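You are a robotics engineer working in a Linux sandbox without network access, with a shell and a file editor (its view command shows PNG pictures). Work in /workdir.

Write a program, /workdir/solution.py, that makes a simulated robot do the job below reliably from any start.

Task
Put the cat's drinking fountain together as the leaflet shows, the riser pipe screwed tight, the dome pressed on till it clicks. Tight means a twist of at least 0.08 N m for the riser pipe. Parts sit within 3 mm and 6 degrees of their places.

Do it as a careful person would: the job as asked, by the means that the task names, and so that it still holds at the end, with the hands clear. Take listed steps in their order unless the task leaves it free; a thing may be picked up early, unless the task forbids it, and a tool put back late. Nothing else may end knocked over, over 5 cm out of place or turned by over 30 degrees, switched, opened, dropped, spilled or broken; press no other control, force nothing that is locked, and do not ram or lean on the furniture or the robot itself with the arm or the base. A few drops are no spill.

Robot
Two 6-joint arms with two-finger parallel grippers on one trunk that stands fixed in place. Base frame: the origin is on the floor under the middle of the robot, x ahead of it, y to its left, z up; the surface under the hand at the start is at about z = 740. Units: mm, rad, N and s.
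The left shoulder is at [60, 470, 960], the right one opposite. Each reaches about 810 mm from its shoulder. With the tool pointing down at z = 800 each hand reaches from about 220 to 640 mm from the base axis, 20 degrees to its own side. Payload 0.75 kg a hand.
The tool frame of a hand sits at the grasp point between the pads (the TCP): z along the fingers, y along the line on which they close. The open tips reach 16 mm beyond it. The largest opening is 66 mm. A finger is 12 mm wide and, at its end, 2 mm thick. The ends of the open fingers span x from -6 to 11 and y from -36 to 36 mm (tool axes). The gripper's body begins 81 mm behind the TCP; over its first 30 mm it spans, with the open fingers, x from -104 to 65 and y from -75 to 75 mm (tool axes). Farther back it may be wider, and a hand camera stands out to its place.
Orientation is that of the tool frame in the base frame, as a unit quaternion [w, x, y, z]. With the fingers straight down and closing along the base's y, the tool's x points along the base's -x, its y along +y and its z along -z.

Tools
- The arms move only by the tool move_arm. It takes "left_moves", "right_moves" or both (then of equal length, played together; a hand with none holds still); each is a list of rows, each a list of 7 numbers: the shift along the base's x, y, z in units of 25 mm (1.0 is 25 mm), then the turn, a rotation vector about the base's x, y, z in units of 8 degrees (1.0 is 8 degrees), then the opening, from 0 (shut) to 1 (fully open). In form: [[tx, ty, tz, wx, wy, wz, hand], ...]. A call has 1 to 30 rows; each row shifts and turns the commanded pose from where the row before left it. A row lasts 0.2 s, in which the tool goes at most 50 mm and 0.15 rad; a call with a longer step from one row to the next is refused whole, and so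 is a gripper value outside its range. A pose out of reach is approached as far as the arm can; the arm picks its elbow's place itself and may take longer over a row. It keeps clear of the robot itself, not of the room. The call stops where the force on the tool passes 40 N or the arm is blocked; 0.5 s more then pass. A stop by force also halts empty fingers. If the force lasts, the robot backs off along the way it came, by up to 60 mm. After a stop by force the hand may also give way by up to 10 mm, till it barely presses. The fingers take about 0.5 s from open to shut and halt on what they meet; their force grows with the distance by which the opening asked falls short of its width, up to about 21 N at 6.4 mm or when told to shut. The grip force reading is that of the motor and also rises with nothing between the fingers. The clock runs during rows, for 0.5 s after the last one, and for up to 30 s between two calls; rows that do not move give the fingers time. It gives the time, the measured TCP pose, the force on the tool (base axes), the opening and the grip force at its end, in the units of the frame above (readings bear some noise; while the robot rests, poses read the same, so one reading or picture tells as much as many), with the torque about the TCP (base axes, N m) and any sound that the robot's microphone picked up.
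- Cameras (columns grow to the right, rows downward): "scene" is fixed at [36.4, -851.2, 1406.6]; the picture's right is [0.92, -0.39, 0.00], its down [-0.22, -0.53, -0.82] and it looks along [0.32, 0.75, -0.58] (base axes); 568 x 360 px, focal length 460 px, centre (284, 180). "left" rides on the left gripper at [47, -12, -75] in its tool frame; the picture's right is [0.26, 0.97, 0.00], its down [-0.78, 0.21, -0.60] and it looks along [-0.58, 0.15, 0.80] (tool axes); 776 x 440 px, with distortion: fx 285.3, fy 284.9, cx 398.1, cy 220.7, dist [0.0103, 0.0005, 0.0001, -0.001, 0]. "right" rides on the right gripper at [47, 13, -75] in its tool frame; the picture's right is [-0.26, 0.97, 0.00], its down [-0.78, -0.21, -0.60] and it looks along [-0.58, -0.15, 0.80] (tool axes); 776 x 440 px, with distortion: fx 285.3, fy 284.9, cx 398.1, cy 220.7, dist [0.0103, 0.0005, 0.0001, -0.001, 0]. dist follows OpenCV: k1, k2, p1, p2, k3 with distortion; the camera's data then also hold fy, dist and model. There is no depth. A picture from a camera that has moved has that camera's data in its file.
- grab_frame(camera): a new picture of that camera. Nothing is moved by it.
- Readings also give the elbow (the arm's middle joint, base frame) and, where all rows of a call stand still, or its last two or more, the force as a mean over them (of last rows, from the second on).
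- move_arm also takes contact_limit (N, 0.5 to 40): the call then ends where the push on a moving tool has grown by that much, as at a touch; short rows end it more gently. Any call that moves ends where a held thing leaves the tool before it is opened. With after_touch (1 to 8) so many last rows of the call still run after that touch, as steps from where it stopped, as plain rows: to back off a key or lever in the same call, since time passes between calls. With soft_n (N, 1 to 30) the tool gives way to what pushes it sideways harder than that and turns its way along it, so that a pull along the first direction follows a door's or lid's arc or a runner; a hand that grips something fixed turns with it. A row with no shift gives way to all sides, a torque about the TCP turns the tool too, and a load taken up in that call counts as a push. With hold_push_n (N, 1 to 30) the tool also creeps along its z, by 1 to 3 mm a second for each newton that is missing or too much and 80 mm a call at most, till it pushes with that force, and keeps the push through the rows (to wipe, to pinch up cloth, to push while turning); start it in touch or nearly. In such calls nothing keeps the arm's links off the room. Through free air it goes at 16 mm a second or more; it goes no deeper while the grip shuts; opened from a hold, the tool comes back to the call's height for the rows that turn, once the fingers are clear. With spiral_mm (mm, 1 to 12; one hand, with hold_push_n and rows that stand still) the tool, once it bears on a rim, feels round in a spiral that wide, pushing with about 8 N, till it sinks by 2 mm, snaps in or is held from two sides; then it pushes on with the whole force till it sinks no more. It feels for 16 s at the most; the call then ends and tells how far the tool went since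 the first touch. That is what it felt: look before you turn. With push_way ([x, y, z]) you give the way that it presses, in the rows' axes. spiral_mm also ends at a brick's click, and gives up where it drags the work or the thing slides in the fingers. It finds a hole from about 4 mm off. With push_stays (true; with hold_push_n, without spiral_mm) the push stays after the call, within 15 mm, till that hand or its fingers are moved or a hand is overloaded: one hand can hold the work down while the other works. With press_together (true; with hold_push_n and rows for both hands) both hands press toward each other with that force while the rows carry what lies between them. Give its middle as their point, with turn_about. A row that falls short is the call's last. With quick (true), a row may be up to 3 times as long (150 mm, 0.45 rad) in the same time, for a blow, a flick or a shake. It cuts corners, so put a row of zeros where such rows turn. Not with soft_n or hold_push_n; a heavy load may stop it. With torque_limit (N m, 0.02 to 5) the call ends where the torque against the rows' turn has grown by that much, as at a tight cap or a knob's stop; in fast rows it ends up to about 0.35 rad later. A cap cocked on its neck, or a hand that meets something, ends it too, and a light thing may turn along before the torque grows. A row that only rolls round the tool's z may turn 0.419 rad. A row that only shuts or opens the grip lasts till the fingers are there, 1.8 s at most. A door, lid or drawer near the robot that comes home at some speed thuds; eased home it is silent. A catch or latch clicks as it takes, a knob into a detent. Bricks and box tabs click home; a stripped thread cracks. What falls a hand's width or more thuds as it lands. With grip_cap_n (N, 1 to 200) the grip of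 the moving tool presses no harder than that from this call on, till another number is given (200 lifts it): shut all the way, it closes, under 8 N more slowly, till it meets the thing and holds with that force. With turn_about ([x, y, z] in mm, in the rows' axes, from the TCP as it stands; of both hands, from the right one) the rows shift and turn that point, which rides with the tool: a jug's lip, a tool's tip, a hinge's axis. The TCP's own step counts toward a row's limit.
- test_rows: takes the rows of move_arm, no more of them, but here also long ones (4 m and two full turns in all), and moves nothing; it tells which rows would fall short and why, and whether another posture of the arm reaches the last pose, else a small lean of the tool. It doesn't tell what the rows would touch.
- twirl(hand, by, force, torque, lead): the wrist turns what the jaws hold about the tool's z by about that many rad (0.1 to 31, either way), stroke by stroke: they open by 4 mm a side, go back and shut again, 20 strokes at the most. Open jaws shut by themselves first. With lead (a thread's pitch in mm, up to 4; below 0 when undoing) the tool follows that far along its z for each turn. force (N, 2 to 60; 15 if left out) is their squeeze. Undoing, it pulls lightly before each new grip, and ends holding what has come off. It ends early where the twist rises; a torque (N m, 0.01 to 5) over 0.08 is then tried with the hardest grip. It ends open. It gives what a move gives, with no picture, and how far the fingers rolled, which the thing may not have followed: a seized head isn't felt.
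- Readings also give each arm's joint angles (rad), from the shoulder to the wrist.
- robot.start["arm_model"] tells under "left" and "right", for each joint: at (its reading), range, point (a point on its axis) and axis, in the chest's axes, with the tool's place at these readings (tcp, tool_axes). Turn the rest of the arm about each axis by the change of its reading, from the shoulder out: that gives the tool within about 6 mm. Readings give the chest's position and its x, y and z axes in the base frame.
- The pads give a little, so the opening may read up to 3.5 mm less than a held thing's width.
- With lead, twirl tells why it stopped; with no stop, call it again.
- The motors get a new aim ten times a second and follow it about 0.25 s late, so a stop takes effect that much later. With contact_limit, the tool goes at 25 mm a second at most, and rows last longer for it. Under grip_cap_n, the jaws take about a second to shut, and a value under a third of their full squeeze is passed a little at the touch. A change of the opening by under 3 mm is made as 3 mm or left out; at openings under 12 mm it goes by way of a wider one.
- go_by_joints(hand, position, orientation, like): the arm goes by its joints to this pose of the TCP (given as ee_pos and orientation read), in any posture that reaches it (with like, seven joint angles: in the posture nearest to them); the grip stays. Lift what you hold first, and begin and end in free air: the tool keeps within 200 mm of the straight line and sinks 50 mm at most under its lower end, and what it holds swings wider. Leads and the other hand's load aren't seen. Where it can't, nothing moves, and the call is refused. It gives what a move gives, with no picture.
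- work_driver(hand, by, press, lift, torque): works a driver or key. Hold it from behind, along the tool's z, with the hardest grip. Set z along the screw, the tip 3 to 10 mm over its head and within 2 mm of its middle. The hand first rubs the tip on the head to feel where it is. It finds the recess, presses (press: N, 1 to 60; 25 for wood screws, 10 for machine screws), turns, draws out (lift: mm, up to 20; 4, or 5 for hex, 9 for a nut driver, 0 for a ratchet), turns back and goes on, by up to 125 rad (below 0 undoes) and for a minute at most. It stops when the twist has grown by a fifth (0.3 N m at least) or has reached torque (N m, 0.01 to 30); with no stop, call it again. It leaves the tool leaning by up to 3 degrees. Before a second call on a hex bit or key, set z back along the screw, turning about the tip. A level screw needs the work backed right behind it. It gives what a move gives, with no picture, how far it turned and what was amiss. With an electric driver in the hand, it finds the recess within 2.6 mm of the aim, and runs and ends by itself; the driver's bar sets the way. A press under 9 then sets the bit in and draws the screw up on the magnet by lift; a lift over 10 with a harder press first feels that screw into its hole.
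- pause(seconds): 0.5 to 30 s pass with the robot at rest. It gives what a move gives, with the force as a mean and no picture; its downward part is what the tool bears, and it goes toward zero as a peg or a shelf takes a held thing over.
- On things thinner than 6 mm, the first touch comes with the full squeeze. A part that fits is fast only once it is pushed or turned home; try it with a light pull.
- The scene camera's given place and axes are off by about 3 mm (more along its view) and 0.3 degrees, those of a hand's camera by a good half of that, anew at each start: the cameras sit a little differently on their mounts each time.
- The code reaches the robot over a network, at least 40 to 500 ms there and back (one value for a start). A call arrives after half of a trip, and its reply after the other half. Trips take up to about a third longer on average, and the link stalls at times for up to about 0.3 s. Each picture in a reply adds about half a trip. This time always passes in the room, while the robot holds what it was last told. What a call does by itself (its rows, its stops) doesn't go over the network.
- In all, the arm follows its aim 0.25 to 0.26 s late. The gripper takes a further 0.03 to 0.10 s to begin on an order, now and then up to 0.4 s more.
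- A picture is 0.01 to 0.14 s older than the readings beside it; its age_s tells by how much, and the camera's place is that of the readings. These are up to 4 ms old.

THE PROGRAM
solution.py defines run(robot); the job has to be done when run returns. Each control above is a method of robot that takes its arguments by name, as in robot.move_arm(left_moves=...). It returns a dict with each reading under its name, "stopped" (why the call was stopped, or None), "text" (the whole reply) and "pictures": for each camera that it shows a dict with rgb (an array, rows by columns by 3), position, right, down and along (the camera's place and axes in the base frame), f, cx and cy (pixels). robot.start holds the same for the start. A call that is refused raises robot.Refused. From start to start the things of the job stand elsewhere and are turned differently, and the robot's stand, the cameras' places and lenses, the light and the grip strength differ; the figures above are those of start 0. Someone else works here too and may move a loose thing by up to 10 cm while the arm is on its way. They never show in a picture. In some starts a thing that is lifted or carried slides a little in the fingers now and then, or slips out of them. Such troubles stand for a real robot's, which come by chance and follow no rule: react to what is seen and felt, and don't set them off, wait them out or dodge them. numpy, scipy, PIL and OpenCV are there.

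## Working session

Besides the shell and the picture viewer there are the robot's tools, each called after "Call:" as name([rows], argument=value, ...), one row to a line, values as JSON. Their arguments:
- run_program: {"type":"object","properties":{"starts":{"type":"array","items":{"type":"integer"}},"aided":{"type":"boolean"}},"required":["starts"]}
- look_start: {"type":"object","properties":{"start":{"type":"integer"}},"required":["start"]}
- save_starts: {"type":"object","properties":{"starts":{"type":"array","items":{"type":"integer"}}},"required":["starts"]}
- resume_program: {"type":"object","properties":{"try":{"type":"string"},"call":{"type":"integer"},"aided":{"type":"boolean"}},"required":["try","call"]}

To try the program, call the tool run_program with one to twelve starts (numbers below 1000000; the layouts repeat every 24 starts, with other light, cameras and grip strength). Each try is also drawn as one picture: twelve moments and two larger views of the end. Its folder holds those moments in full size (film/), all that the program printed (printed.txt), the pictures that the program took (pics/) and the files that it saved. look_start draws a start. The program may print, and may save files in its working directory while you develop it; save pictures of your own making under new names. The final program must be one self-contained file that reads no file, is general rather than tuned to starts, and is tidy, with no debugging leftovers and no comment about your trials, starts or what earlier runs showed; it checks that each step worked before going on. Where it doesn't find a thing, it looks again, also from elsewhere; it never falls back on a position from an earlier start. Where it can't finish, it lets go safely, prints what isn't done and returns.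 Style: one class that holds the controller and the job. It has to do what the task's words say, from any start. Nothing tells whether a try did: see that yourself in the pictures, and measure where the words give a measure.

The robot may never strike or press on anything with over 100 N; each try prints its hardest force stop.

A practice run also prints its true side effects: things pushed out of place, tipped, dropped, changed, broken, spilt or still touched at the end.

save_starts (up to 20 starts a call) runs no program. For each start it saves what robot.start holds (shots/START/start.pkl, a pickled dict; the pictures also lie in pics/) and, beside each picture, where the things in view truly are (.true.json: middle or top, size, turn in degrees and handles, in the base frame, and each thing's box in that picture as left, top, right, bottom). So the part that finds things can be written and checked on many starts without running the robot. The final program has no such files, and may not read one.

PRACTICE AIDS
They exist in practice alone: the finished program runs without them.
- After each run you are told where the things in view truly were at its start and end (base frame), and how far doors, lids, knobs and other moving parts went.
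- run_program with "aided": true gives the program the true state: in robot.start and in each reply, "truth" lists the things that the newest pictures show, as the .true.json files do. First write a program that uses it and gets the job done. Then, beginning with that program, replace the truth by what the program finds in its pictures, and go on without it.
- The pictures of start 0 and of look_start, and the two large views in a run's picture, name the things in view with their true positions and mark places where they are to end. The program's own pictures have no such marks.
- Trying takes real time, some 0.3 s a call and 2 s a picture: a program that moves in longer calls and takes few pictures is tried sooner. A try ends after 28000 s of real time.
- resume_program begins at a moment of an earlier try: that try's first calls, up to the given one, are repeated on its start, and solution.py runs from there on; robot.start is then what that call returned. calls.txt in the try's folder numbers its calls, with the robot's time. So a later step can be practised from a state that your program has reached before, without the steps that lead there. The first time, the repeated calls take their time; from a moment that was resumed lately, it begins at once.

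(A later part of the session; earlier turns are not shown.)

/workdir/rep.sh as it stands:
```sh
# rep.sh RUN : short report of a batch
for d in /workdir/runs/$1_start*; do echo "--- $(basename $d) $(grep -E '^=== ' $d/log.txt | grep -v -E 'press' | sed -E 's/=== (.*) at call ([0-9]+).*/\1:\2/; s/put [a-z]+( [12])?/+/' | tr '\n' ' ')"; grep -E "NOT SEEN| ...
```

```bash
cd /workdir && cat mo.py zo.py tt.py; bash rep.sh 032; python mo.py 032_start9 37 51 53 58; sed -n 1,140p runs/032_start9/log.txt | cut -c1-190
```

```text
import sys,cv2,numpy as np,glob
d=sorted(glob.glob(f'/workdir/runs/{sys.argv[1]}*'),key=len)[0]; ims=[cv2.imread(f'{d}/ov/{int(n):03d}.jpg') for n in sys.argv[2:]]
while len(ims)%2 and len(ims)>1: ims.append(ims[0]*0)
cv2.imwrite('/workdir/pics/a.png',np.vstack([np.hstack(ims[k:k+2]) for k in range(0,len(ims),2)]))
"""zo.py NAME run:call ... -> zoomed raw/overlay pairs around a thing"""
from off import *
name=sys.argv[1]; ims=[]
for a in sys.argv[2:]:
    run,call=a.split(':'); f,v=load(run,int(call)); f.observe(v,name)
    s=f.things[name].shape; T=f.where(name); P=outline(v,s,T,4.)[0]; uv=project(v,transform(inverse(v.pose)@T,P))
    c=(uv.min(0)+uv.max(0))/2; r=(uv.max(0)-uv.min(0)).max()*.65; sc=int(max(1,min(6,200/r+.5)))
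    raw=cv2.resize(v.rgb.astype(np.uint8),None,fx=sc,fy=sc,interpolation=cv2.INTER_CUBIC)
    for im in (raw,draw(f,v,[name],sc)): ims.append(cv2.getRectSubPix(im,(390,390),tuple(map(float,c*sc))))
mont(ims,'pics/a.png',4)
from off import *
st,log=pickle.load(open(sorted(glob.glob(f'/workdir/runs/{sys.argv[1]}*/log.pkl'),key=len)[0],'rb'))
for n,name,k,r in log:
    if name=='grab_frame' and n>=int(sys.argv[2]):
        print(n,[(NAMES.get(t['name']),t['centre'],t['foot_top_z'],t['yaw'],t['tilt']) for t in r['truth'] if NAMES.get(t['name']) in sys.argv[3:]])
--- 032_start10 basin:18 pump:31 end:64 
   [34] NOT SEEN pump
   [40] NOT SEEN pump
   [46] NOT SEEN pump
   [52] NOT SEEN pump
   [58] NOT SEEN pump
I can't get a good look at the pump
Not done: pump, foam 1, foam 2, pipe, deck, filter 1, filter 2, dish, spacer, saucer, dome
--- 032_start11 basin:21 pump:50 +:60 foam 1:74 +:85 foam 2:100 +:109 pipe:124 +:134 deck:229 +:242 filter 1:266 +:276 filter 2:291 +:300 dish:314 +:326 spacer:350 +:360 saucer:378 +:389 dome:409 +:419 end:443 
The fountain is put together.
--- 032_start14 basin:38 pump:49 +:60 foam 1:74 +:84 foam 2:99 +:109 pipe:123 +:133 deck:200 +:214 filter 1:236 +:245 filter 2:260 +:269 dish:283 +:296 spacer:324 +:335 saucer:357 +:366 dome:384 +:394 end:418 
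The fountain is put together.
--- 032_start2 basin:18 pump:41 +:56 +:70 foam 1:84 +:93 foam 2:107 +:116 pipe:130 +:141 deck:215 +:229 filter 1:253 +:263 filter 2:277 +:288 dish:318 +:332 spacer:356 +:366 saucer:386 +:395 dome:413 +:422 end:445 
   [23] NOT SEEN basin
   [43] NOT SEEN pump
   [57] move_arm stopped in row 5 (left hand): the held thing left the tool; the commanded pose is now the measured one ['stopped in row 5 (left hand): the held thing lef
the pump slipped out of the fingers
The fountain is put together.
--- 032_start20 basin:18 pump:44 +:53 foam 1:67 +:76 foam 2:90 +:99 pipe:114 +:125 deck:221 +:234 filter 1:258 +:267 filter 2:281 +:291 dish:305 +:319 spacer:345 +:356 saucer:380 +:390 dome:410 +:419 end:442 
The fountain is put together.
--- 032_start21 basin:18 pump:45 +:55 +:79 +:102 foam 1:116 +:126 foam 2:141 +:150 pipe:165 +:175 deck:269 +:281 filter 1:311 end:315 
I can't reach the filter 1
Not done: filter 1, filter 2, dish, spacer, saucer, dome
--- 032_start25 basin:44 pump:74 +:95 foam 1:109 +:118 foam 2:132 +:141 pipe:156 +:169 deck:247 +:259 filter 1:283 +:302 filter 2:316 +:325 dish:339 end:350 
   [46] NOT SEEN basin
   [76] NOT SEEN pump
   [82] NOT SEEN pump
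   [291] move_arm stopped in row 6 (left hand): the held thing left the tool; the commanded pose is now the measured one ['stopped in row 6 (left hand): the held thing le
the filter 1 slipped out of the fingers
   [350] move_arm stopped in row 6 (right hand): the held thing left the tool; the commanded pose is now the measured one ['stopped in row 6 (right hand): the held thing 
the dish slipped out of the fingers
Traceback (most recent call last):
ValueError: matmul: Input operand 1 does not have enough dimensions (has 0, gufunc core with signature (n?,k),(k,m?)->(n?,m?) requires 1)
--- 032_start4 basin:18 pump:30 +:42 foam 1:56 +:65 foam 2:79 +:88 pipe:102 +:112 deck:184 +:196 filter 1:228 +:237 filter 2:251 +:262 dish:276 +:288 spacer:310 +:319 saucer:337 +:347 dome:373 +:382 end:405 
   [27] move_arm None ["right hand out of reach, approached as far as the arm can: row 1 (row 1: the arm can't take that pose from this posture; short by 0.0 mm and 0.052
The fountain is put together.
--- 032_start5 basin:18 pump:31 +:41 foam 1:55 +:66 foam 2:80 +:89 pipe:104 +:114 deck:193 +:205 filter 1:229 +:239 filter 2:253 +:262 dish:276 +:290 spacer:316 +:325 saucer:343 +:353 dome:371 +:381 end:407 
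The fountain is put together.
--- 032_start6 basin:18 pump:32 +:47 foam 1:61 +:70 foam 2:84 +:93 pipe:107 +:118 end:209 
   [34] NOT SEEN pump
   [155] NOT SEEN pipe
   [160] NOT SEEN pipe
I can't find the pipe
Not done: pipe, deck, filter 1, filter 2, dish, spacer, saucer, dome
--- 032_start8 basin:21 pump:35 +:47 foam 1:61 +:70 foam 2:84 +:93 pipe:108 +:119 deck:196 +:210 filter 1:234 +:246 filter 2:260 +:271 dish:285 +:298 spacer:322 +:331 saucer:353 +:362 dome:380 +:389 end:415 
   [32] move_arm None ["right hand out of reach, approached as far as the arm can: row 1 (row 1: the arm can't take that pose from this posture; short by 0.0 mm and 0.07 
The fountain is put together.
--- 032_start9 basin:21 pump:37 +:49 +:106 +:164 +:220 end:271 
I can't fit the pump
Not done: pump, foam 1, foam 2, pipe, deck, filter 1, filter 2, dish, spacer, saucer, dome
   [1] right at [ 290.2 -399.3  992.5] miss [ 0.2  0.7  2.5  0.3 -0.3 -0. ] gap 66.0 F [4.0, 2.3, 1.8] t 2.9 
   [2] left at [300.6 270.3 997.2] miss [ 0.6  0.3 -2.8  0.2  0.2  0.2] gap 66.0 F [4.5, -4.9, 0.6] t 5.2 
   [3] left saw f:93/1.00 f:102/0.94 S 5 cam [ 0.2  2.9 -0.   0.   0.1 -0. ]
   [3] left saw deck:299/0.95 S 0 cam [-0.9 -1.6  2.5 -1.1  0.4  0.3]
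   [3] left saw filter 1:97/0.92 S 0 cam [ 0.2 -0.2 -0.4 -0.  -0.   0. ]
   [3] left saw filter 2:93/0.94 S 0 cam [ 0.1 -0.1 -0.3  0.  -0.   0. ]
   [3] left saw pump:39/0.90 S 0 cam [ 0.1 -0.  -0.3 -0.  -0.  -0. ]
   [4] left at [369.6 270.1 996.4] miss [-0.4  0.1 -3.6  0.3  0.3  0.1] gap 0.0 F [-4.8, 2.2, -0.8] t 10.3 
   [5] left saw filter 1:68/0.87 filter 2:37/0.76 S 0 cam [-0.  -0.1 -0.2  0.   0.   0.1]
   [5] left saw foam 1:22/0.95 S 0 cam [ 0.  -0.1 -0.2 -0.  -0.  -0. ]
   [6] left at [490.7 269.6 989.8] miss [ 0.7 -0.4 -0.2  0.2  0.4 -0.3] gap 0.0 F [-8.1, 4.1, -2.3] t 14.2 
   [7] left saw deck:90/0.92 filter 1:80/0.99 filter 2:97/1.00 pump:45/0.71 S 2 cam [-0.  -0.2 -0.3 -0.1 -0.   0. ]
   [8] left at [380.   90.1 981.1] miss [ 0.1  0.1  1.1 -0.2 -0.3  0.4] gap 66.0 F [-8.0, 8.7, -3.5] t 18.6 
   [9] left saw deck:72/0.88 filter 1:96/0.93 filter 2:101/0.92 foam 1:24/1.00 pump:44/0.84 S 4 cam [ 0.2 -0.2  0.2 -0.  -0.3  0.1]
   [9] left saw basin:183/0.72 S 1 cam [ 0.1  0.1  0.3 -0.1 -0.   0. ]
   [9] left saw tray 1:148/0.81 S 0 cam [ 0.  0. -0. -0.  0.  0.]
   [10] left at [291.3 399.3 991. ] miss [ 1.3 -0.7  1.  -0.  -0.1 -0.1] gap 66.0 F [4.7, -2.2, 1.6] t 23.5 
   [11] right at [ 301.8 -271.3  999. ] miss [ 1.8 -1.3 -1.  -0.2  0.3 -0.4] gap 66.0 F [-5.1, -3.1, -2.4] t 25.5 
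   [12] right saw f:102/0.82 f:93/0.99 S 2 cam [ 0.3 -0.3 -0.5 -0.   0.2 -0. ]
   [12] right saw basin:127/0.56 S 2 cam [-4.9  8.5  4.2  3.3  1.5  0.2]
   [12] right saw dish:93/0.82 S 0 cam [-0.   0.4 -0.4 -0.   0.  -0.1]
   [12] right saw tray 2:67/0.88 S 0 cam [ 0.  0. -0. -0. -0.  0.]
   [12] right saw saucer:71/1.00 S 0 cam [ 0.2  0.8 -1.5 -0.1 -0.1  0. ]
   [12] right saw spacer:20/0.90 S 0 cam [-0.  -0.1  0.2  0.   0.  -0. ]
   [13] right at [ 370.4 -268.7  999.2] miss [ 0.4  1.3 -0.8  0.1 -0.1  0.1] gap 0.0 F [-5.4, -2.1, -1.4] t 29.2 
   [14] right saw dish:38/0.76 saucer:56/0.98 spacer:49/0.94 S 2 cam [ 2.  -3.2 -0.2 -0.2 -0.   0.5]
   [14] right saw pipe:39/0.87 S 0 cam [ 0.   0.   0.2 -0.1  0.1 -0. ]
   [14] right saw dome:33/0.94 S 0 cam [-0. -0.  0. -0.  0. -0.]
   [15] right at [ 489.  -269.2  990.7] miss [-1.   0.8  0.7 -0.  -0.1 -0. ] gap 0.0 F [-8.2, -3.7, -2.1] t 32.4 
   [16] right saw dish:237/0.95 saucer:61/1.00 dome:26/0.88 spacer:55/0.93 S 2 cam [-0.5  0.3  0.7  0.  -0.2 -0. ]
   [17] right at [380.7 -90.9 981.8] miss [ 0.6 -0.9  1.8  0.4 -0.1 -0.2] gap 66.0 F [-8.0, -8.8, -2.6] t 35.8 
   [18] right saw basin:212/0.56 dish:202/0.80 saucer:69/0.96 pipe:23/0.74 spacer:39/0.90 S 6 cam [ 0.5 -2.6  2.  -0.1  0.2 -0.1]
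   [19] right at [ 291.2 -399.9  991.9] miss [ 1.3  0.1  2.2 -0.1 -0.4  0.3] gap 66.0 F [4.5, 2.5, 1.4] t 40.0 
   [20] left at [240.7 270.6 998.2] miss [ 0.7  0.6 -1.8  0.4  0.2  0.1] gap 0.0 F [-2.8, 4.8, -2.8] t 42.1 
   [21] left saw foam 2:22/0.91 S 0 cam [ 0.1 -0.1  0.2  0.  -0.  -0. ]
      truth basin [530.0, -67.0, 771.0] [740.0, 802.0] -88.0 0 err [-4.3 -7.2 -0. ] -0.1
=== basin at call 21, t 42.1
   [22] left at [290.2 398.8 987.6] miss [ 0.2 -1.2 -2.4  0.1  0.2  0.1] gap 0.0 F [-0.7, -0.8, 1.0] t 45.6 
   [23] right at [453.1 -53.8 851.1] miss [ 1.8 -0.8  2.1 -0.1  0.1 -0.2] gap 66.0 F [-8.9, -10.4, -0.4] t 50.6 
   [24] right saw basin:296/0.73 S 5 cam [ 0.1 -0.3 -0.4 -0.1  0.2 -0. ]
   [25] right at [449.8 -34.5 850.9] miss [ 1.5  0.3  1.9 -0.  -0.1 -0.5] gap 66.0 F [-10.1, -11.2, -0.4] t 56.5 
   [26] right saw basin:314/0.75 S 1 cam [ 0.  -0.   0.1 -0.   0.  -0. ]
   [27] right at [450.6 -34.4 821.1] miss [ 2.5  1.   3.2  0.3 -0.5 -0.4] gap 36.0 F [2.4, 1.7, 2.6] t 59.1 
   [28] right saw basin:292/0.65 S 1 cam [-0.   0.1  0.1 -0.  -0.1  0. ]
   [29] right at [448.2 -34.9 805.7] miss [ 0.3  0.5  1.8  0.1 -0.1  0.2] gap 36.0 F [2.2, 2.1, 2.1] t 61.6 
   [30] right at [446.9 -34.9 805.2] miss [-1.   0.5  1.2  0.1  0.1  0.1] gap 36.0 F [-6.5, -7.7, 0.6] t 63.1 
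   [31] right grip 0 gap 3.8 32.6
   [32] right at [244.4  -3.7 802.7] miss [ 7.6 -6.8 -2.  -0.7 -0.3 -0.2] gap 4.1 F [9.0, 4.8, -1.4] t 70.1 
   [33] right at [229.2   6.  803.5] miss [-7.7  3.2 -1.4  0.3 -0.1  0.3] gap 4.1 F [-1.3, -10.4, -4.6] t 71.4 
   [34] right grip 30 gap 29.8 0.1
   [35] right at [215.7  12.5 848.8] miss [-1.4 -1.7 -1.8 -0.1  0.1  0.1] gap 29.8 F [-0.3, -0.5, -3.7] t 74.6 
   [36] right at [298.2 -27.6 899.7] miss [-0.9 -0.  -0.3  0.2 -0.1  0.4] gap 65.8 F [-0.2, 0.9, 3.4] t 78.3 
   [37] right saw basin:328/0.92 S 3 cam [ 0.1 -0.3  1.1  0.   0.1 -0. ]
      truth basin [305.0, -35.0, 771.0] [740.0, 802.0] -99.0 0 err [-8.1  7.5 -0. ] 0.8
      truth pump [485.0, 124.0, 764.0] [744.0, 785.0] -82.0 0 err [-2.2 -7.8 -1.1] -0.4
=== pump at call 37, t 78.3
   plan pump left cost 24 lean 0.0 seat [0. 0. 6.] 3.14 room 18.2 25.4
   [38] right at [ 289.  -399.3  990.1] miss [-0.9  0.7  0.6 -0.1  0.1  0.4] gap 65.8 F [4.5, 1.8, 1.7] t 85.7 
   [39] left at [486.3 112.4 825.4] miss [ 3.  -0.   5.6 -0.2 -0.4  0.3] gap 66.0 F [2.1, -1.7, 2.1] t 90.6 
   [40] left saw deck:255/0.98 foam 1:43/1.00 S 3 cam [-0.7 -1.  -0.8 -0.  -0.   0. ]
   [40] left saw pump:99/0.63 S 2 cam [ 0.   0.1  0.2 -0.1  0.   0. ]
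   [41] left at [485.6 111.5 791.6] miss [ 1.9 -0.5  3.3 -0.3 -0.4  0.3] gap 52.1 F [-3.6, 3.4, 1.7] t 93.3 
   [42] left saw deck:193/0.89 foam 1:34/1.00 pump:130/0.81 S 4 cam [-0.1 -0.   0.  -0.1  0.1  0. ]
   [43] left at [486.7 111.5 778. ] miss [ 3.  -0.7  3.2 -0.2 -0.5  0. ] gap 52.1 F [0.8, -0.3, 2.8] t 95.7 
   [44] left at [485.5 112.4 775.7] miss [ 1.8  0.2  0.9 -0.1 -0.4  0. ] gap 52.1 F [3.3, -3.1, 0.1] t 97.2 
   [45] left at [484.9 112.5 775.7] miss [ 1.2  0.4  0.9 -0.  -0.2  0. ] gap 52.1 F [-0.4, 0.3, 0.2] t 98.7 
   [46] left grip 0 gap 35.0 32.3
   [47] left at [485.2 110.8 799.4] miss [ 0.9 -1.8 -1.5 -0.3  0.   0.1] gap 35.0 F [1.6, -1.2, -3.7] t 101.9 
   [48] left at [485.7 110.2 826.8] miss [ 0.5 -0.6 -2.6  0.2  0.2 -0. ] gap 35.0 F [-0.5, -0.2, -4.4] t 103.8 
   [49] left saw deck:265/0.97 foam 1:50/1.00 pump:107/0.95 S 3 cam [-0.1  0.3 -0.2  0.   0.   0. ]
      truth basin [305.0, -35.0, 771.0] [740.0, 802.0] -99.0 0 err [-7.8  7.3 -0. ] 0.7
      truth pump [488.0, 122.0, 815.0] [795.0, 836.0] -82.0 0 err [-2.3 -7.8 -0.8] -0.4
=== put pump at call 49, t 103.8
   [50] left at [296.7 -33.  811.9] miss [ 0.  -1.6  3.  -0.3  0.  -0.2] gap 35.0 F [1.4, -1.8, 1.9] t 109.4 
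   [51] left saw pump:107/0.87 S 1 cam [ 0.  0.  0. -0.  0. -0.]
    tuck pump 10 0
   [52] left at [296.  -28.2 800.9] miss [ 1.9  0.8  0.5 -0.1  0.2  0.4] gap 35.0 F [5.5, -9.9, -3.5] t 112.0 
   [53] left saw pump:108/0.81 S 0 cam [-0. -0. -0. -0.  0. -0.]
   [54] left at [294.8 -28.7 791.8] miss [ 0.7  0.5  1.3 -0.  -0.1  0.2] gap 35.0 F [-0.7, 3.8, 4.7] t 114.8 
   [55] left at [289.6 -24.2 790.9] miss [-2.   1.8  0.5  0.4  0.1  0.1] gap 35.0 F [4.8, -8.3, -1.5] t 116.7 
   [56] left at [293.5 -30.2 787.3] miss [-3.   1.   2.6  0.3  0.2 -0.3] gap 35.0 F [-5.6, 9.8, 3.3] t 119.2 
   [57] left at [296.1 -33.7 787.2] miss [-0.3 -2.5  6.1 -0.2 -0.2 -0.2] gap 35.0 F [-5.0, 6.8, 4.8] t 121.1 
   [58] left saw pump:108/0.67 S 1 cam [-0. -0. -0. -0.  0. -0.]
      pump off seat [ 0.4 -2.8  8.1 -0.1 -0.6  0.3]
   [59] left at [296.6 -34.1 793.2] miss [ 0.2 -0.1  0.1  0.   0.   0. ] gap 35.0 F [-0.6, -0.2, -4.6] t 123.8 
    tuck pump 10 1
   [60] left at [299.5 -30.1 800.8] miss [ 0.2 -0.2  0.4 -0.1  0.2 -0.2] gap 35.0 F [3.3, -6.7, -3.5] t 125.9 
   [61] left saw pump:107/0.86 S 1 cam [ 0.  0.  0.  0. -0.  0.]
   [62] left at [300.6 -30.5 792.3] miss [ 1.2 -0.6  1.6 -0.1  0.1  0.4] gap 35.0 F [-0.1, -0.3, 1.8] t 128.6 
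   [63] left at [308.  -25.3 791.2] miss [ 5.4  2.2  0.5 -0.1 -0.   0.7] gap 35.0 F [4.5, -7.0, -3.3] t 130.3 
   [64] left at [303.7 -29.  787.1] miss [ 7.2  2.2  2.3 -0.2 -0.   0.9] gap 35.0 F [-2.8, 6.0, 2.1] t 132.8 
   [65] left at [303.6 -29.5 787.1] miss [ 7.1  1.7  6.  -0.3 -0.5  0.4] gap 35.0 F [2.8, -3.4, 10.0] t 134.9 
   [66] left saw pump:108/0.71 S 2 cam [-0.  0.  0.  0.  0. -0.]
      pump off seat [ 7.8  1.2  7.7 -0.3 -1.   0.7]
   [67] left at [303.8 -31.1 793.5] miss [ 0.2 -1.5  0.5 -0.2 -0.  -0. ] gap 35.0 F [0.7, -1.5, -5.0] t 137.4 
    tuck pump 10 2
   [68] left at [295.5 -29.4 800.9] miss [ 1.6 -0.5  0.4 -0.1  0.1  0.4] gap 35.0 F [4.6, -8.8, -3.7] t 139.5 
   [69] left saw pump:107/0.86 S 0 cam [ 0. -0. -0. -0. -0.  0.]
   [70] left at [294.5 -27.7 791.3] miss [0.5 1.3 0.8 0.2 0.  0.2] gap 35.0 F [-0.1, 0.2, 5.3] t 142.2 
   [71] left at [290.5 -23.2 790.2] miss [-1.2  2.7 -0.4  0.6  0.1 -0.1] gap 35.0 F [4.1, -8.4, -2.1] t 143.9 
   [72] left at [294.8 -29.5 787.1] miss [-1.6  1.6  2.3  0.5  0.2 -0.2] gap 35.0 F [-4.8, 10.8, 4.8] t 146.4 
   [73] left at [296.  -31.9 787. ] miss [-0.4 -0.8  5.8 -0.  -0.1  0. ] gap 35.0 F [-3.0, 5.3, 8.2] t 148.3 
   [74] left saw pump:108/0.67 S 1 cam [-0. -0. -0. -0.  0. -0.]
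      pump off seat [ 0.2 -1.6  8.  -0.  -0.6  0.4]
   [75] left at [296.9 -33.6 793.5] miss [ 0.6 -0.9  0.4 -0.  -0.   0.1] gap 35.0 F [0.2, -0.6, -4.0] t 151.2 
    tuck pump 10 3
   [76] left at [300.6 -30.4 800.1] miss [ 1.3 -0.6 -0.3 -0.1 -0.3  0. ] gap 35.0 F [6.4, -11.6, -3.3] t 153.3 
   [77] left saw pump:107/0.90 S 2 cam [ 0.  0. -0.  0. -0.  0.]
   [78] left at [300.1 -30.5 792.3] miss [ 0.8 -0.7  1.6 -0.3 -0.2 -0.2] gap 35.0 F [1.4, -1.5, 1.6] t 156.0 
   [79] left at [307.7 -24.8 790.9] miss [ 5.2  2.7  0.2 -0.1 -0.1  0.2] gap 35.0 F [3.0, -6.4, 1.4] t 158.0 
   [80] left at [303.1 -28.8 787.1] miss [ 6.7  2.3  2.2 -0.1 -0.   0.6] gap 35.0 F [-3.9, 9.9, 1.6] t 160.4 
   [81] left at [303.4 -29.3 787.1] miss [ 7.   1.8  5.9 -0.2 -0.2  0.7] gap 35.0 F [-0.8, 4.5, 7.9] t 162.6 
   [82] left saw pump:108/0.68 S 1 cam [-0.  0.  0.  0.  0. -0.]
      pump off seat [ 7.2  1.5  8.  -0.1 -0.6  1. ]
   [83] left at [304.3 -31.9 795.3] miss [ 1.  -2.5  2.1 -0.4 -0.1  0. ] gap 35.0 F [2.3, -4.6, -3.8] t 165.3 
    tuck pump 10 4
   [84] left at [294.5 -28.8 801.8] miss [0.6 0.2 1.3 0.  0.2 0.1] gap 35.0 F [4.9, -9.4, -4.0] t 167.5 
   [85] left saw pump:107/0.85 S 0 cam [ 0. -0. -0. -0. -0.  0.]
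   [86] left at [293.8 -29.2 791.2] miss [-0.2 -0.2  0.6  0.1  0.  -0.2] gap 35.0 F [0.6, 1.5, 3.6] t 170.2 
   [87] left at [290.9 -23.9 790.6] miss [-0.7  1.9  0.1  0.5  0.1 -0.1] gap 35.0 F [4.6, -9.6, -2.6] t 172.2 
   [88] left at [293.9 -30.5 787.2] miss [-2.5  0.5  2.3  0.4  0.  -0.3] gap 35.0 F [-6.0, 10.6, 4.3] t 174.8 
   [89] left at [296.1 -33.4 787.3] miss [-0.2 -2.4  6.1 -0.2  0.1  0.1] gap 35.0 F [-1.8, 2.7, 7.3] t 176.7 
   [90] left saw pump:108/0.70 S 1 cam [-0. -0. -0. -0.  0. -0.]
      pump off seat [ 0.1 -2.6  8.2 -0.  -0.2  0.3]
   [91] left at [297.  -35.4 793.7] miss [ 0.7 -1.7  0.3  0.1  0.1 -0.1] gap 35.0 F [0.0, 0.0, -4.6] t 179.2 
   [92] left at [484.3 110.4 796.9] miss [ 1.1 -2.1  0.9 -0.   0.  -0.2] gap 35.0 F [2.2, -1.7, 1.7] t 184.3 
   [93] left saw deck:202/0.91 foam 1:38/1.00 pump:108/0.93 S 3 cam [-0.1 -0.1  0.1 -0.   0.1  0. ]
   [94] left at [485.4 111.1 776.6] miss [ 2.  -1.3  2.8 -0.2 -0.3 -0.2] gap 35.0 F [1.5, -2.0, 2.2] t 187.3 
   [95] left grip 48 gap 48.0 0.1
   [96] left at [485.7 110.4 821.7] miss [ 1.2 -1.2  2.3 -0.1 -0.2 -0.1] gap 48.0 F [-0.2, 1.2, -3.4] t 190.9 
   plan pump left cost 24 lean 0.0 seat [0. 0. 6.] 3.14 room 18.2 25.4
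   [97] left at [483.8 110.9 822.6] miss [ 0.1 -1.3  2.8  0.1 -0.2  0.1] gap 66.0 F [-1.6, 2.5, 2.1] t 194.7 
   [98] left saw deck:251/0.95 foam 1:37/1.00 S 1 cam [-0.1 -0.2  0.  -0.  -0.  -0. ]
   [98] left saw pump:101/0.59 S 2 cam [-0.2  0.4  0.3 -0.   0.   0. ]
   [99] left at [485.2 110.  790.2] miss [ 0.4 -0.9  1.5 -0.  -0.2 -0. ] gap 52.1 F [-0.2, -0.7, 1.8] t 197.3 
   [100] left saw deck:188/0.89 foam 1:33/1.00 pump:131/0.81 S 4 cam [-0.1 -0.2 -0.3 -0.   0.  -0. ]
   [101] left at [485.5 109.7 776.9] miss [ 0.5 -1.4  2.  -0.1 -0.1 -0. ] gap 52.1 F [-0.8, -0.5, 2.3] t 199.7 
   [102] left at [484.1 110.9 774.2] miss [-0.9 -0.2 -0.7  0.1  0.  -0. ] gap 52.1 F [6.1, -5.5, -1.6] t 201.2 
   [103] left grip 0 gap 35.0 32.7
   [104] left at [484.6 110.4 799.7] miss [ 0.8 -0.6  0.6 -0.1 -0.2 -0.1] gap 35.0 F [0.5, 0.2, -4.6] t 204.4 
```

View /workdir/pics/a.png

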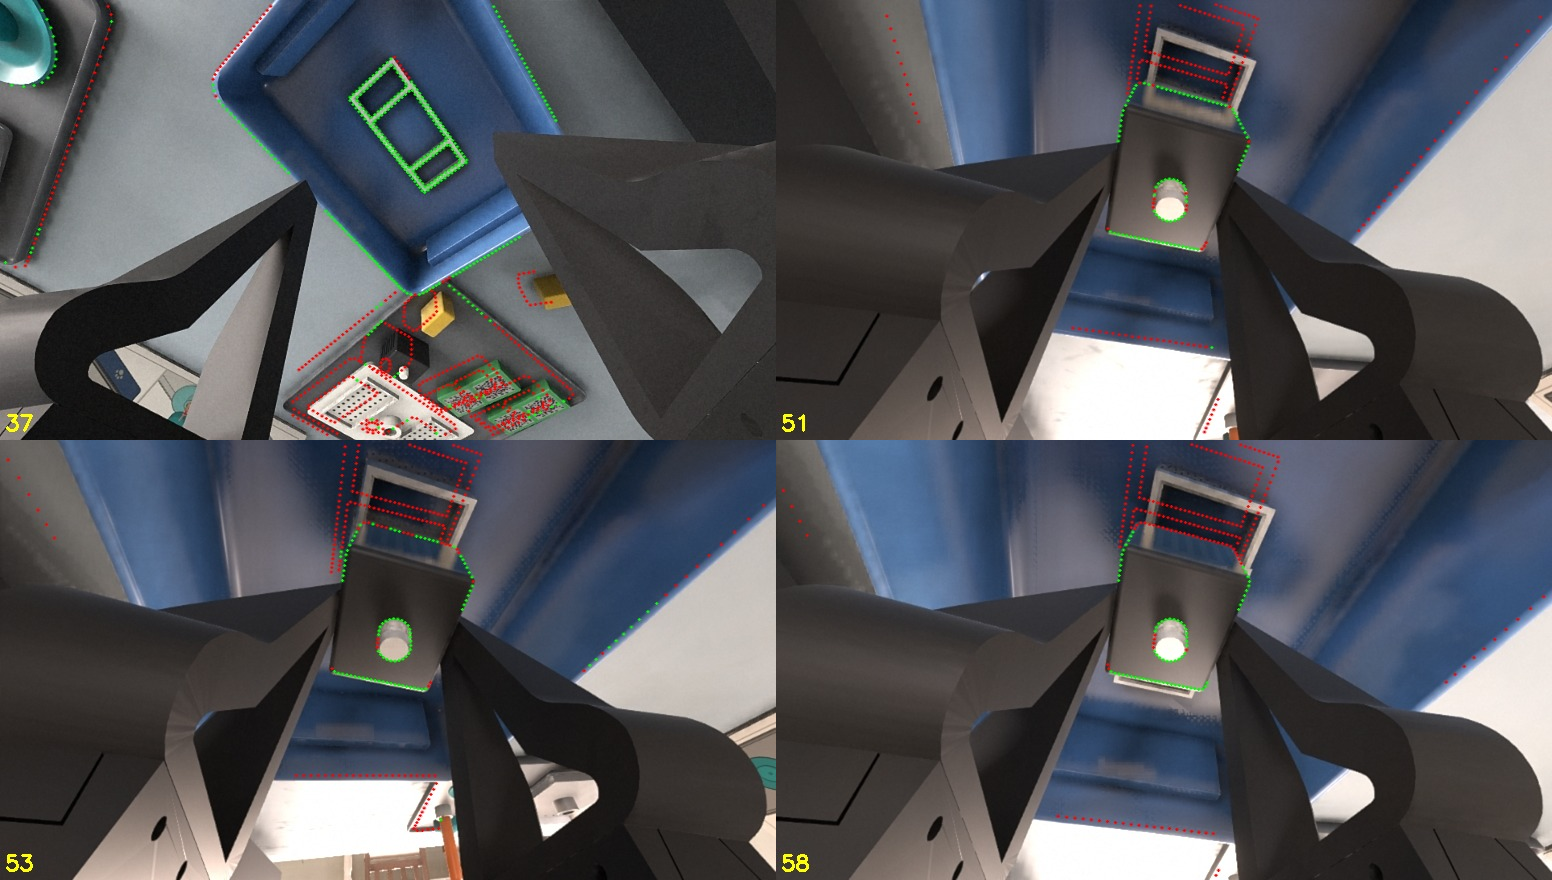

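```bash
cd /workdir && python mo.py 032_start9 9 12 18 24 && python tt.py 032_start9 0 basin | head -20
```

```text
3 [('basin', [530.0, -67.0, 771.0], [740.0, 802.0], -88.0, 0)]
5 [('basin', [530.0, -67.0, 771.0], [740.0, 802.0], -88.0, 0)]
7 [('basin', [530.0, -67.0, 771.0], [740.0, 802.0], -88.0, 0)]
9 [('basin', [530.0, -67.0, 771.0], [740.0, 802.0], -88.0, 0)]
12 [('basin', [530.0, -67.0, 771.0], [740.0, 802.0], -88.0, 0)]
14 [('basin', [530.0, -67.0, 771.0], [740.0, 802.0], -88.0, 0)]
16 [('basin', [530.0, -67.0, 771.0], [740.0, 802.0], -88.0, 0)]
18 [('basin', [530.0, -67.0, 771.0], [740.0, 802.0], -88.0, 0)]
21 [('basin', [530.0, -67.0, 771.0], [740.0, 802.0], -88.0, 0)]
24 [('basin', [530.0, -67.0, 771.0], [740.0, 802.0], -88.0, 0)]
26 [('basin', [530.0, -67.0, 771.0], [740.0, 802.0], -88.0, 0)]
28 [('basin', [530.0, -67.0, 771.0], [740.0, 802.0], -88.0, 0)]
37 [('basin', [305.0, -35.0, 771.0], [740.0, 802.0], -99.0, 0)]
40 [('basin', [305.0, -35.0, 771.0], [740.0, 802.0], -99.0, 0)]
42 [('basin', [305.0, -35.0, 771.0], [740.0, 802.0], -99.0, 0)]
49 [('basin', [305.0, -35.0, 771.0], [740.0, 802.0], -99.0, 0)]
51 [('basin', [305.0, -35.0, 771.0], [740.0, 802.0], -99.0, 0)]
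53 [('basin', [305.0, -35.0, 771.0], [740.0, 802.0], -99.0, 0)]
58 [('basin', [305.0, -35.0, 771.0], [740.0, 802.0], -99.0, 0)]
61 [('basin', [305.0, -35.0, 771.0], [740.0, 802.0], -99.0, 0)]
```

View /workdir/pics/a.png

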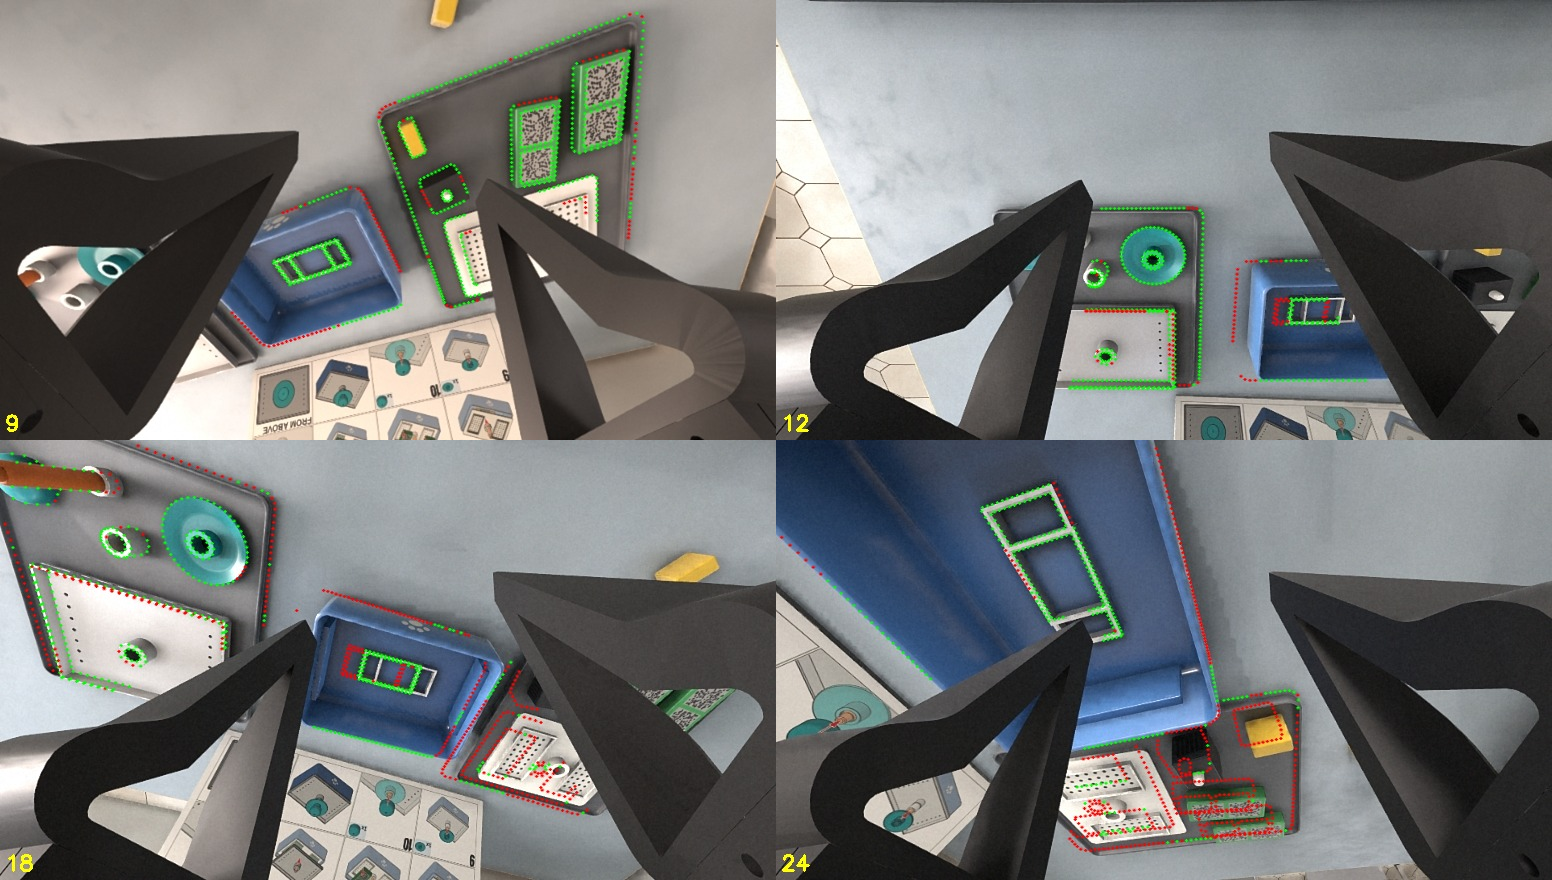

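```bash
cd /workdir && awk '/=== put pipe/,/\[175\]/' runs/032_start6/log.txt | cut -c1-170; python mo.py 032_start6 131 143 155 160; python tt.py 032_start6 120 pipe pump | head -14
```

```text
=== put pipe at call 118, t 217.6
   [119] right at [333.8   3.6 892.6] miss [ 2.5 -2.   1.6 -0.1  0.1 -0.2] gap 14.3 F [0.0, 0.4, 1.7] t 222.9 
   [120] right saw basin:158/0.80 deck:85/0.74 filter 1:18/1.00 pipe:61/0.97 foam 2:34/1.00 S 10 cam [ 0.2  0.2 -0.4 -0.1  0.1 -0. ]
   [121] right at [332.7   5.5 879.1] miss [ 1.6  1.   2.9  0.4 -0.2  0. ] gap 14.3 F [2.8, 2.3, 2.0] t 225.5 
   [122] right saw basin:157/0.78 filter 1:19/1.00 pipe:61/0.98 foam 2:37/1.00 S 6 cam [ 0.1  0.3  0.3  0.  -0.   0. ]
      pipe off seat [ 1.8  1.6 16.5  0.2 -0.2 -0. ]
   [123] right at [330.9   4.4 876.1] miss [-0.2  0.1 -0.1 -0.   0.2 -0.1] gap 14.3 F [3.8, 6.6, 1.1] t 227.5 
   [124] right saw basin:155/0.78 filter 1:21/1.00 pipe:61/0.98 foam 2:37/1.00 S 6 cam [-0.1 -0.1 -0.2 -0.1  0.  -0. ]
      pipe off seat [-0.6  0.2 14.4  0.   0.2 -0.2]
   [125] right at [332.    6.6 870.4] miss [ 0.8  2.3  7.2  0.4 -0.3  0.1] gap 14.3 F [2.3, 4.8, 11.5] t 230.4 
   [126] right saw basin:153/0.80 filter 1:23/0.91 foam 2:39/1.00 S 4 cam [-0.1 -0.1 -0.2 -0.1  0.  -0. ]
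   [126] right saw pipe:65/0.98 S 9 cam [ 0.  0. -0.  0. -0.  0.]
      pipe off seat [-1.1 -1.3  9.4 -3.2  1.6 -0.3]
   [127] right at [333.1   8.1 879.1] miss [ 0.9  1.2  2.3 -0.1  0.2 -0.1] gap 14.3 F [-2.3, -3.2, -2.5] t 232.9 
   [128] right at [330.9   3.9 875.2] miss [-0.   0.3 -0.6 -0.2  0.1  0.2] gap 14.3 F [4.6, 8.6, 1.5] t 234.6 
   [129] right saw basin:154/0.82 filter 1:23/0.96 foam 1:17/0.76 foam 2:38/0.87 S 2 cam [-0.1  0.1 -0.2 -0.   0.  -0. ]
   [129] right saw pipe:62/0.95 S 6 cam [-0. -0.  0. -0.  0. -0.]
      pipe off seat [ 1.8  3.7 13.3  2.8 -1.5 -0.6]
   [130] right at [331.6   4.4 876.2] miss [ 0.5  0.3  0.4 -0.  -0.1 -0.2] gap 14.3 F [-7.1, -10.7, -2.2] t 237.1 
   [131] right saw basin:155/0.79 filter 1:25/0.96 pipe:62/0.95 foam 2:37/1.00 S 2 cam [ 0.  0. -0. -0.  0. -0.]
      pipe off seat [ 0.5  0.4 14.2  0.  -0.1 -0.6]
   [132] right at [332.6   7.7 872.7] miss [ 1.5  3.7 10.   0.9 -0.6 -0.1] gap 14.3 F [0.9, 1.4, 9.4] t 239.9 
   [133] right saw basin:149/0.81 filter 1:27/0.96 foam 2:38/1.00 S 2 cam [-0.  -0.  -0.1 -0.   0.  -0. ]
   [133] right saw pipe:65/0.98 S 4 cam [ 0.  0. -0.  0. -0.  0.]
      pipe off seat [ 1.   1.5 11.5 -1.9  0.4  0.4]
   [134] right at [332.1   7.2 877.7] miss [-0.3 -0.5 -1.1 -0.3  0.2  0.1] gap 14.3 F [-0.6, -1.0, -3.7] t 242.8 
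   [135] right at [331.2   3.5 874.9] miss [ 0.3  0.1 -0.6 -0.2  0.2  0.1] gap 14.3 F [6.2, 9.8, 1.1] t 244.4 
   [136] right saw basin:155/0.79 filter 1:25/0.96 pipe:66/0.97 foam 2:38/0.87 S 6 cam [-0.1  0.1 -0.1 -0.   0.   0. ]
      pipe off seat [-0.1 -0.6 13.6 -0.6  0.4  0.3]
   [137] right at [334.8   6.7 874.1] miss [ 3.9  3.4 11.6  1.1 -0.6 -0. ] gap 14.7 F [3.5, 4.1, 10.1] t 247.4 
   [138] right saw basin:132/0.86 filter 1:25/0.88 pipe:67/0.73 foam 1:18/0.72 foam 2:36/0.89 S 6 cam [ 0.   0.1 -0.  -0.  -0.  -0. ]
      pipe off seat [ 5.2  4.7 12.3  0.1 -0.1  0.4]
   [139] right at [335.5   6.6 880.5] miss [ 1.   0.   0.6 -0.3 -0.  -0.1] gap 14.7 F [0.8, 1.5, -2.8] t 249.8 
   [140] right at [331.5   2.1 874.4] miss [ 2.   0.  -1.3 -0.1 -0.2 -0.2] gap 14.7 F [7.1, 10.8, -0.7] t 251.5 
   [141] right saw basin:144/0.72 filter 1:22/0.91 pipe:67/0.73 foam 1:17/0.71 S 2 cam [-0.1 -0.1  0.  -0.   0.   0. ]
      pipe off seat [ 2.4 -0.5 12.3 -0.4 -0.1  0.5]
   [142] right at [330.8   0.7 874.4] miss [ 1.5 -1.2 -1.6 -0.1 -0.2 -0.1] gap 14.7 F [6.8, 10.7, -1.7] t 253.7 
   [143] right saw basin:149/0.75 filter 1:21/0.90 foam 1:16/0.75 S 2 cam [ 0.  -0.1 -0.1 -0.   0.   0. ]
   [143] right saw pipe:70/0.96 S 5 cam [ 0.  0. -0.  0. -0.  0.]
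      pipe off seat [-2.3 -4.6 13.6 -1.8  1.8 -0.6]
   [144] right at [330.3   3.  874.9] miss [ 0.1  0.2 -0.2 -0.2  0.2  0. ] gap 14.3 F [5.5, 9.7, 0.6] t 256.2 
   [145] right saw basin:137/0.88 filter 1:21/0.95 pipe:69/0.96 foam 1:19/0.74 foam 2:36/0.92 S 13 cam [ 0.3  0.2 -0.1  0.  -0.   0. ]
      pipe off seat [ 0.2  0.  13.7 -0.3  0.1  0.4]
   [146] right at [333.6   6.9 873.6] miss [ 3.4  4.2 11.5  1.1 -0.8  0.1] gap 14.7 F [2.5, 4.4, 11.7] t 259.1 
   [147] right saw basin:119/0.90 filter 1:20/0.95 foam 1:23/0.74 foam 2:28/1.00 S 9 cam [ 0.  -0.  -0.2 -0.   0.  -0. ]
   [147] right saw pipe:76/0.96 S 8 cam [ 0.  0. -0.  0. -0.  0.]
      pipe off seat [ 1.5  1.8 13.9 -2.   1.5  0.1]
   [148] right at [334.2   6.1 879.4] miss [ 0.4 -0.8 -0.5 -0.1  0.  -0.1] gap 14.7 F [0.6, -0.2, -4.4] t 261.8 
   [149] right at [330.3   2.4 874.7] miss [ 0.3  0.1  0.4 -0.  -0.   0.3] gap 14.7 F [5.6, 7.2, -1.1] t 263.4 
   [150] right saw basin:125/0.86 filter 1:18/0.94 pipe:76/0.95 foam 1:23/0.74 foam 2:29/1.00 S 12 cam [ 0.1  0.1 -0.1  0.   0.   0. ]
      pipe off seat [ 0.6 -0.7 14.4 -0.4 -0.2  0.2]
   [151] right at [333.6   5.9 873.4] miss [ 3.5  3.6 12.1  1.3 -0.9 -0.3] gap 14.3 F [2.5, 2.6, 11.7] t 266.3 
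   [152] right saw basin:115/0.79 foam 1:24/0.79 foam 2:21/1.00 S 3 cam [-0.  -0.  -0.2  0.  -0.   0. ]
   [152] right saw pipe:79/0.95 S 7 cam [ 0.  0. -0.  0. -0.  0.]
      pipe off seat [ 2.5  1.4 13.8 -1.9  0.7  0.3]
   [153] right at [333.8   5.4 876.6] miss [ 0.3 -0.7 -2.7 -0.2  0.  -0.1] gap 14.3 F [0.7, 0.7, -5.4] t 268.9 
   [154] right at [ 441.  -335.6  871.7] miss [16.4  9.4 27.2  2.  -4.9 -0.3] gap 14.7 F [0.4, 2.1, 28.0] t 274.2 
   [155] right saw dish:128/0.87 saucer:112/0.98 dome:32/1.00 S 3 cam [-0.3  0.2 -0.3 -0.1 -0.  -0.1]
   [155] NOT SEEN pipe
   [156] right at [ 452.5 -334.6  868. ] miss [28.  10.3 45.6  2.4 -7.6  0.1] gap 14.7 F [-2.4, 1.7, 28.7] t 279.1 
   [157] right grip 28 gap 27.6 0.0
   [158] right at [ 444.1 -342.2  901.5] miss [10.7  1.6 18.6  0.3 -2.6  0.3] gap 27.6 F [0.6, -0.1, -3.7] t 282.3 
   plan pipe right cost 17 lean 0.0 seat [ 0.   0.  32.4] 0.52 room 51.0 55.7
   [159] right at [ 427.  -344.9  869.9] miss [ 0.4 -0.5 -1.1  0.   0.2  0.2] gap 65.8 F [0.8, 0.9, 2.1] t 285.7 
   [160] right saw dish:341/0.73 saucer:41/1.00 dome:53/0.87 S 4 cam [ 0.2 -0.   0.2 -0.  -0.  -0.1]
   [160] NOT SEEN pipe
   [161] right at [ 428.  -345.1  996.9] miss [ 1.4 -0.8  0.9 -0.1 -0.2 -0.1] gap 65.8 F [1.0, -0.4, -3.9] t 289.1 
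   [162] right saw basin:36/0.89 dish:318/0.81 saucer:67/1.00 dome:37/0.92 S 5 cam [-0.1 -0.1  0.2  0.  -0.   0.1]
   [163] left at [300.9 268.9 999.1] miss [ 0.9 -1.1 -0.9  0.1 -0.   0.2] gap 66.1 F [-4.9, 3.8, -2.5] t 291.8 
   [164] left saw basin:29/0.83 deck:300/0.97 filter 1:97/0.92 filter 2:94/0.91 S 1 cam [ 0.   0.1  0.2  0.  -0.   0. ]
   [165] left at [370.  268.5 999.1] miss [ 0.  -1.5 -0.9  0.1 -0.1 -0.2] gap 0.0 F [-5.8, 2.1, -2.6] t 294.1 
   [166] left saw basin:69/0.75 filter 1:56/0.84 filter 2:91/0.86 S 2 cam [ 0.3  0.2  0.3  0.  -0.   0. ]
   [167] left at [489.9 271.2 989.9] miss [ 0.1  1.4  0.1 -0.3 -0.1  0.2] gap 0.0 F [-8.5, 3.0, -2.9] t 296.9 
   [168] left saw deck:112/1.00 filter 1:85/1.00 filter 2:82/0.98 S 2 cam [ 0.3  0.1 -0.4  0.  -0.  -0. ]
   [169] left at [381.9  91.5 980. ] miss [ 2.2  1.6 -0.1 -0.4  0.2  0.3] gap 65.8 F [-7.5, 8.5, -2.4] t 300.1 
   [170] left saw basin:123/0.74 deck:73/0.97 filter 1:99/0.93 filter 2:87/0.94 foam 2:19/0.84 S 7 cam [ 0.3 -0.2  0.3 -0.   0.   0.1]
   [171] left at [291.7 401.  993.8] miss [ 2.1  0.9  3.9 -0.1 -0.4 -0.3] gap 65.8 F [5.0, -2.2, 0.5] t 304.1 
   [172] right at [ 299.8 -272.3 1000.5] miss [-0.2 -2.2  0.6 -0.2  0.3 -0.2] gap 65.8 F [5.0, 1.4, -0.5] t 306.4 
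   [173] right saw basin:22/0.95 dish:310/0.88 saucer:71/1.00 spacer:54/0.93 S 1 cam [0.  0.1 0.1 0.  0.  0.1]
   [174] right at [ 371.4 -269.4  997.9] miss [ 1.4  0.6 -2.1 -0.   0.2 -0.4] gap 0.0 F [-5.4, -3.3, -1.9] t 308.7 
   [175] right saw basin:53/0.96 saucer:45/1.00 dome:34/0.91 S 2 cam [-0.1 -0.1 -0.3 -0.   0.  -0. ]
120 [('pump', [330.0, 0.0, 766.0], [746.0, 787.0], 1.0, 0), ('pipe', [332.0, 2.0, 856.0], [808.0, 904.0], -58.0, 3)]
122 [('pump', [330.0, 0.0, 766.0], [746.0, 787.0], 1.0, 0), ('pipe', [330.0, 3.0, 842.0], [794.0, 890.0], -58.0, 2)]
124 [('pump', [330.0, 0.0, 766.0], [746.0, 787.0], 1.0, 0), ('pipe', [329.0, 2.0, 840.0], [792.0, 888.0], -58.0, 3)]
126 [('pump', [330.0, 0.0, 766.0], [746.0, 787.0], 1.0, 0), ('pipe', [329.0, 3.0, 835.0], [786.0, 883.0], -60.0, 6)]
129 [('pump', [331.0, 3.0, 777.0], [756.0, 798.0], 4.0, 2), ('pipe', [330.0, 3.0, 840.0], [792.0, 888.0], -60.0, 2)]
131 [('pump', [330.0, 0.0, 778.0], [756.0, 799.0], 5.0, 2), ('pipe', [330.0, 2.0, 840.0], [792.0, 888.0], -59.0, 2)]
133 [('pump', [330.0, 0.0, 775.0], [753.0, 797.0], 4.0, 4), ('pipe', [330.0, 5.0, 837.0], [789.0, 886.0], -59.0, 4)]
136 [('pump', [329.0, -2.0, 777.0], [755.0, 799.0], 4.0, 3), ('pipe', [329.0, 1.0, 840.0], [792.0, 888.0], -60.0, 3)]
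138 [('pump', [330.0, 0.0, 777.0], [754.0, 799.0], 7.0, 5), ('pipe', [332.0, 4.0, 839.0], [791.0, 887.0], -61.0, 5)]
141 [('pump', [327.0, -5.0, 777.0], [754.0, 800.0], 6.0, 5), ('pipe', [329.0, 0.0, 840.0], [791.0, 888.0], -61.0, 5)]
143 [('pump', [327.0, -6.0, 777.0], [754.0, 799.0], 6.0, 5), ('pipe', [328.0, -1.0, 840.0], [791.0, 888.0], -62.0, 5)]
145 [('pump', [329.0, -1.0, 777.0], [756.0, 799.0], 7.0, 3), ('pipe', [329.0, 2.0, 840.0], [792.0, 888.0], -61.0, 3)]
147 [('pump', [330.0, 0.0, 777.0], [754.0, 799.0], 7.0, 5), ('pipe', [332.0, 5.0, 839.0], [791.0, 888.0], -63.0, 5)]
150 [('pump', [330.0, -2.0, 777.0], [756.0, 799.0], 7.0, 3), ('pipe', [330.0, 1.0, 840.0], [792.0, 888.0], -63.0, 3)]
```

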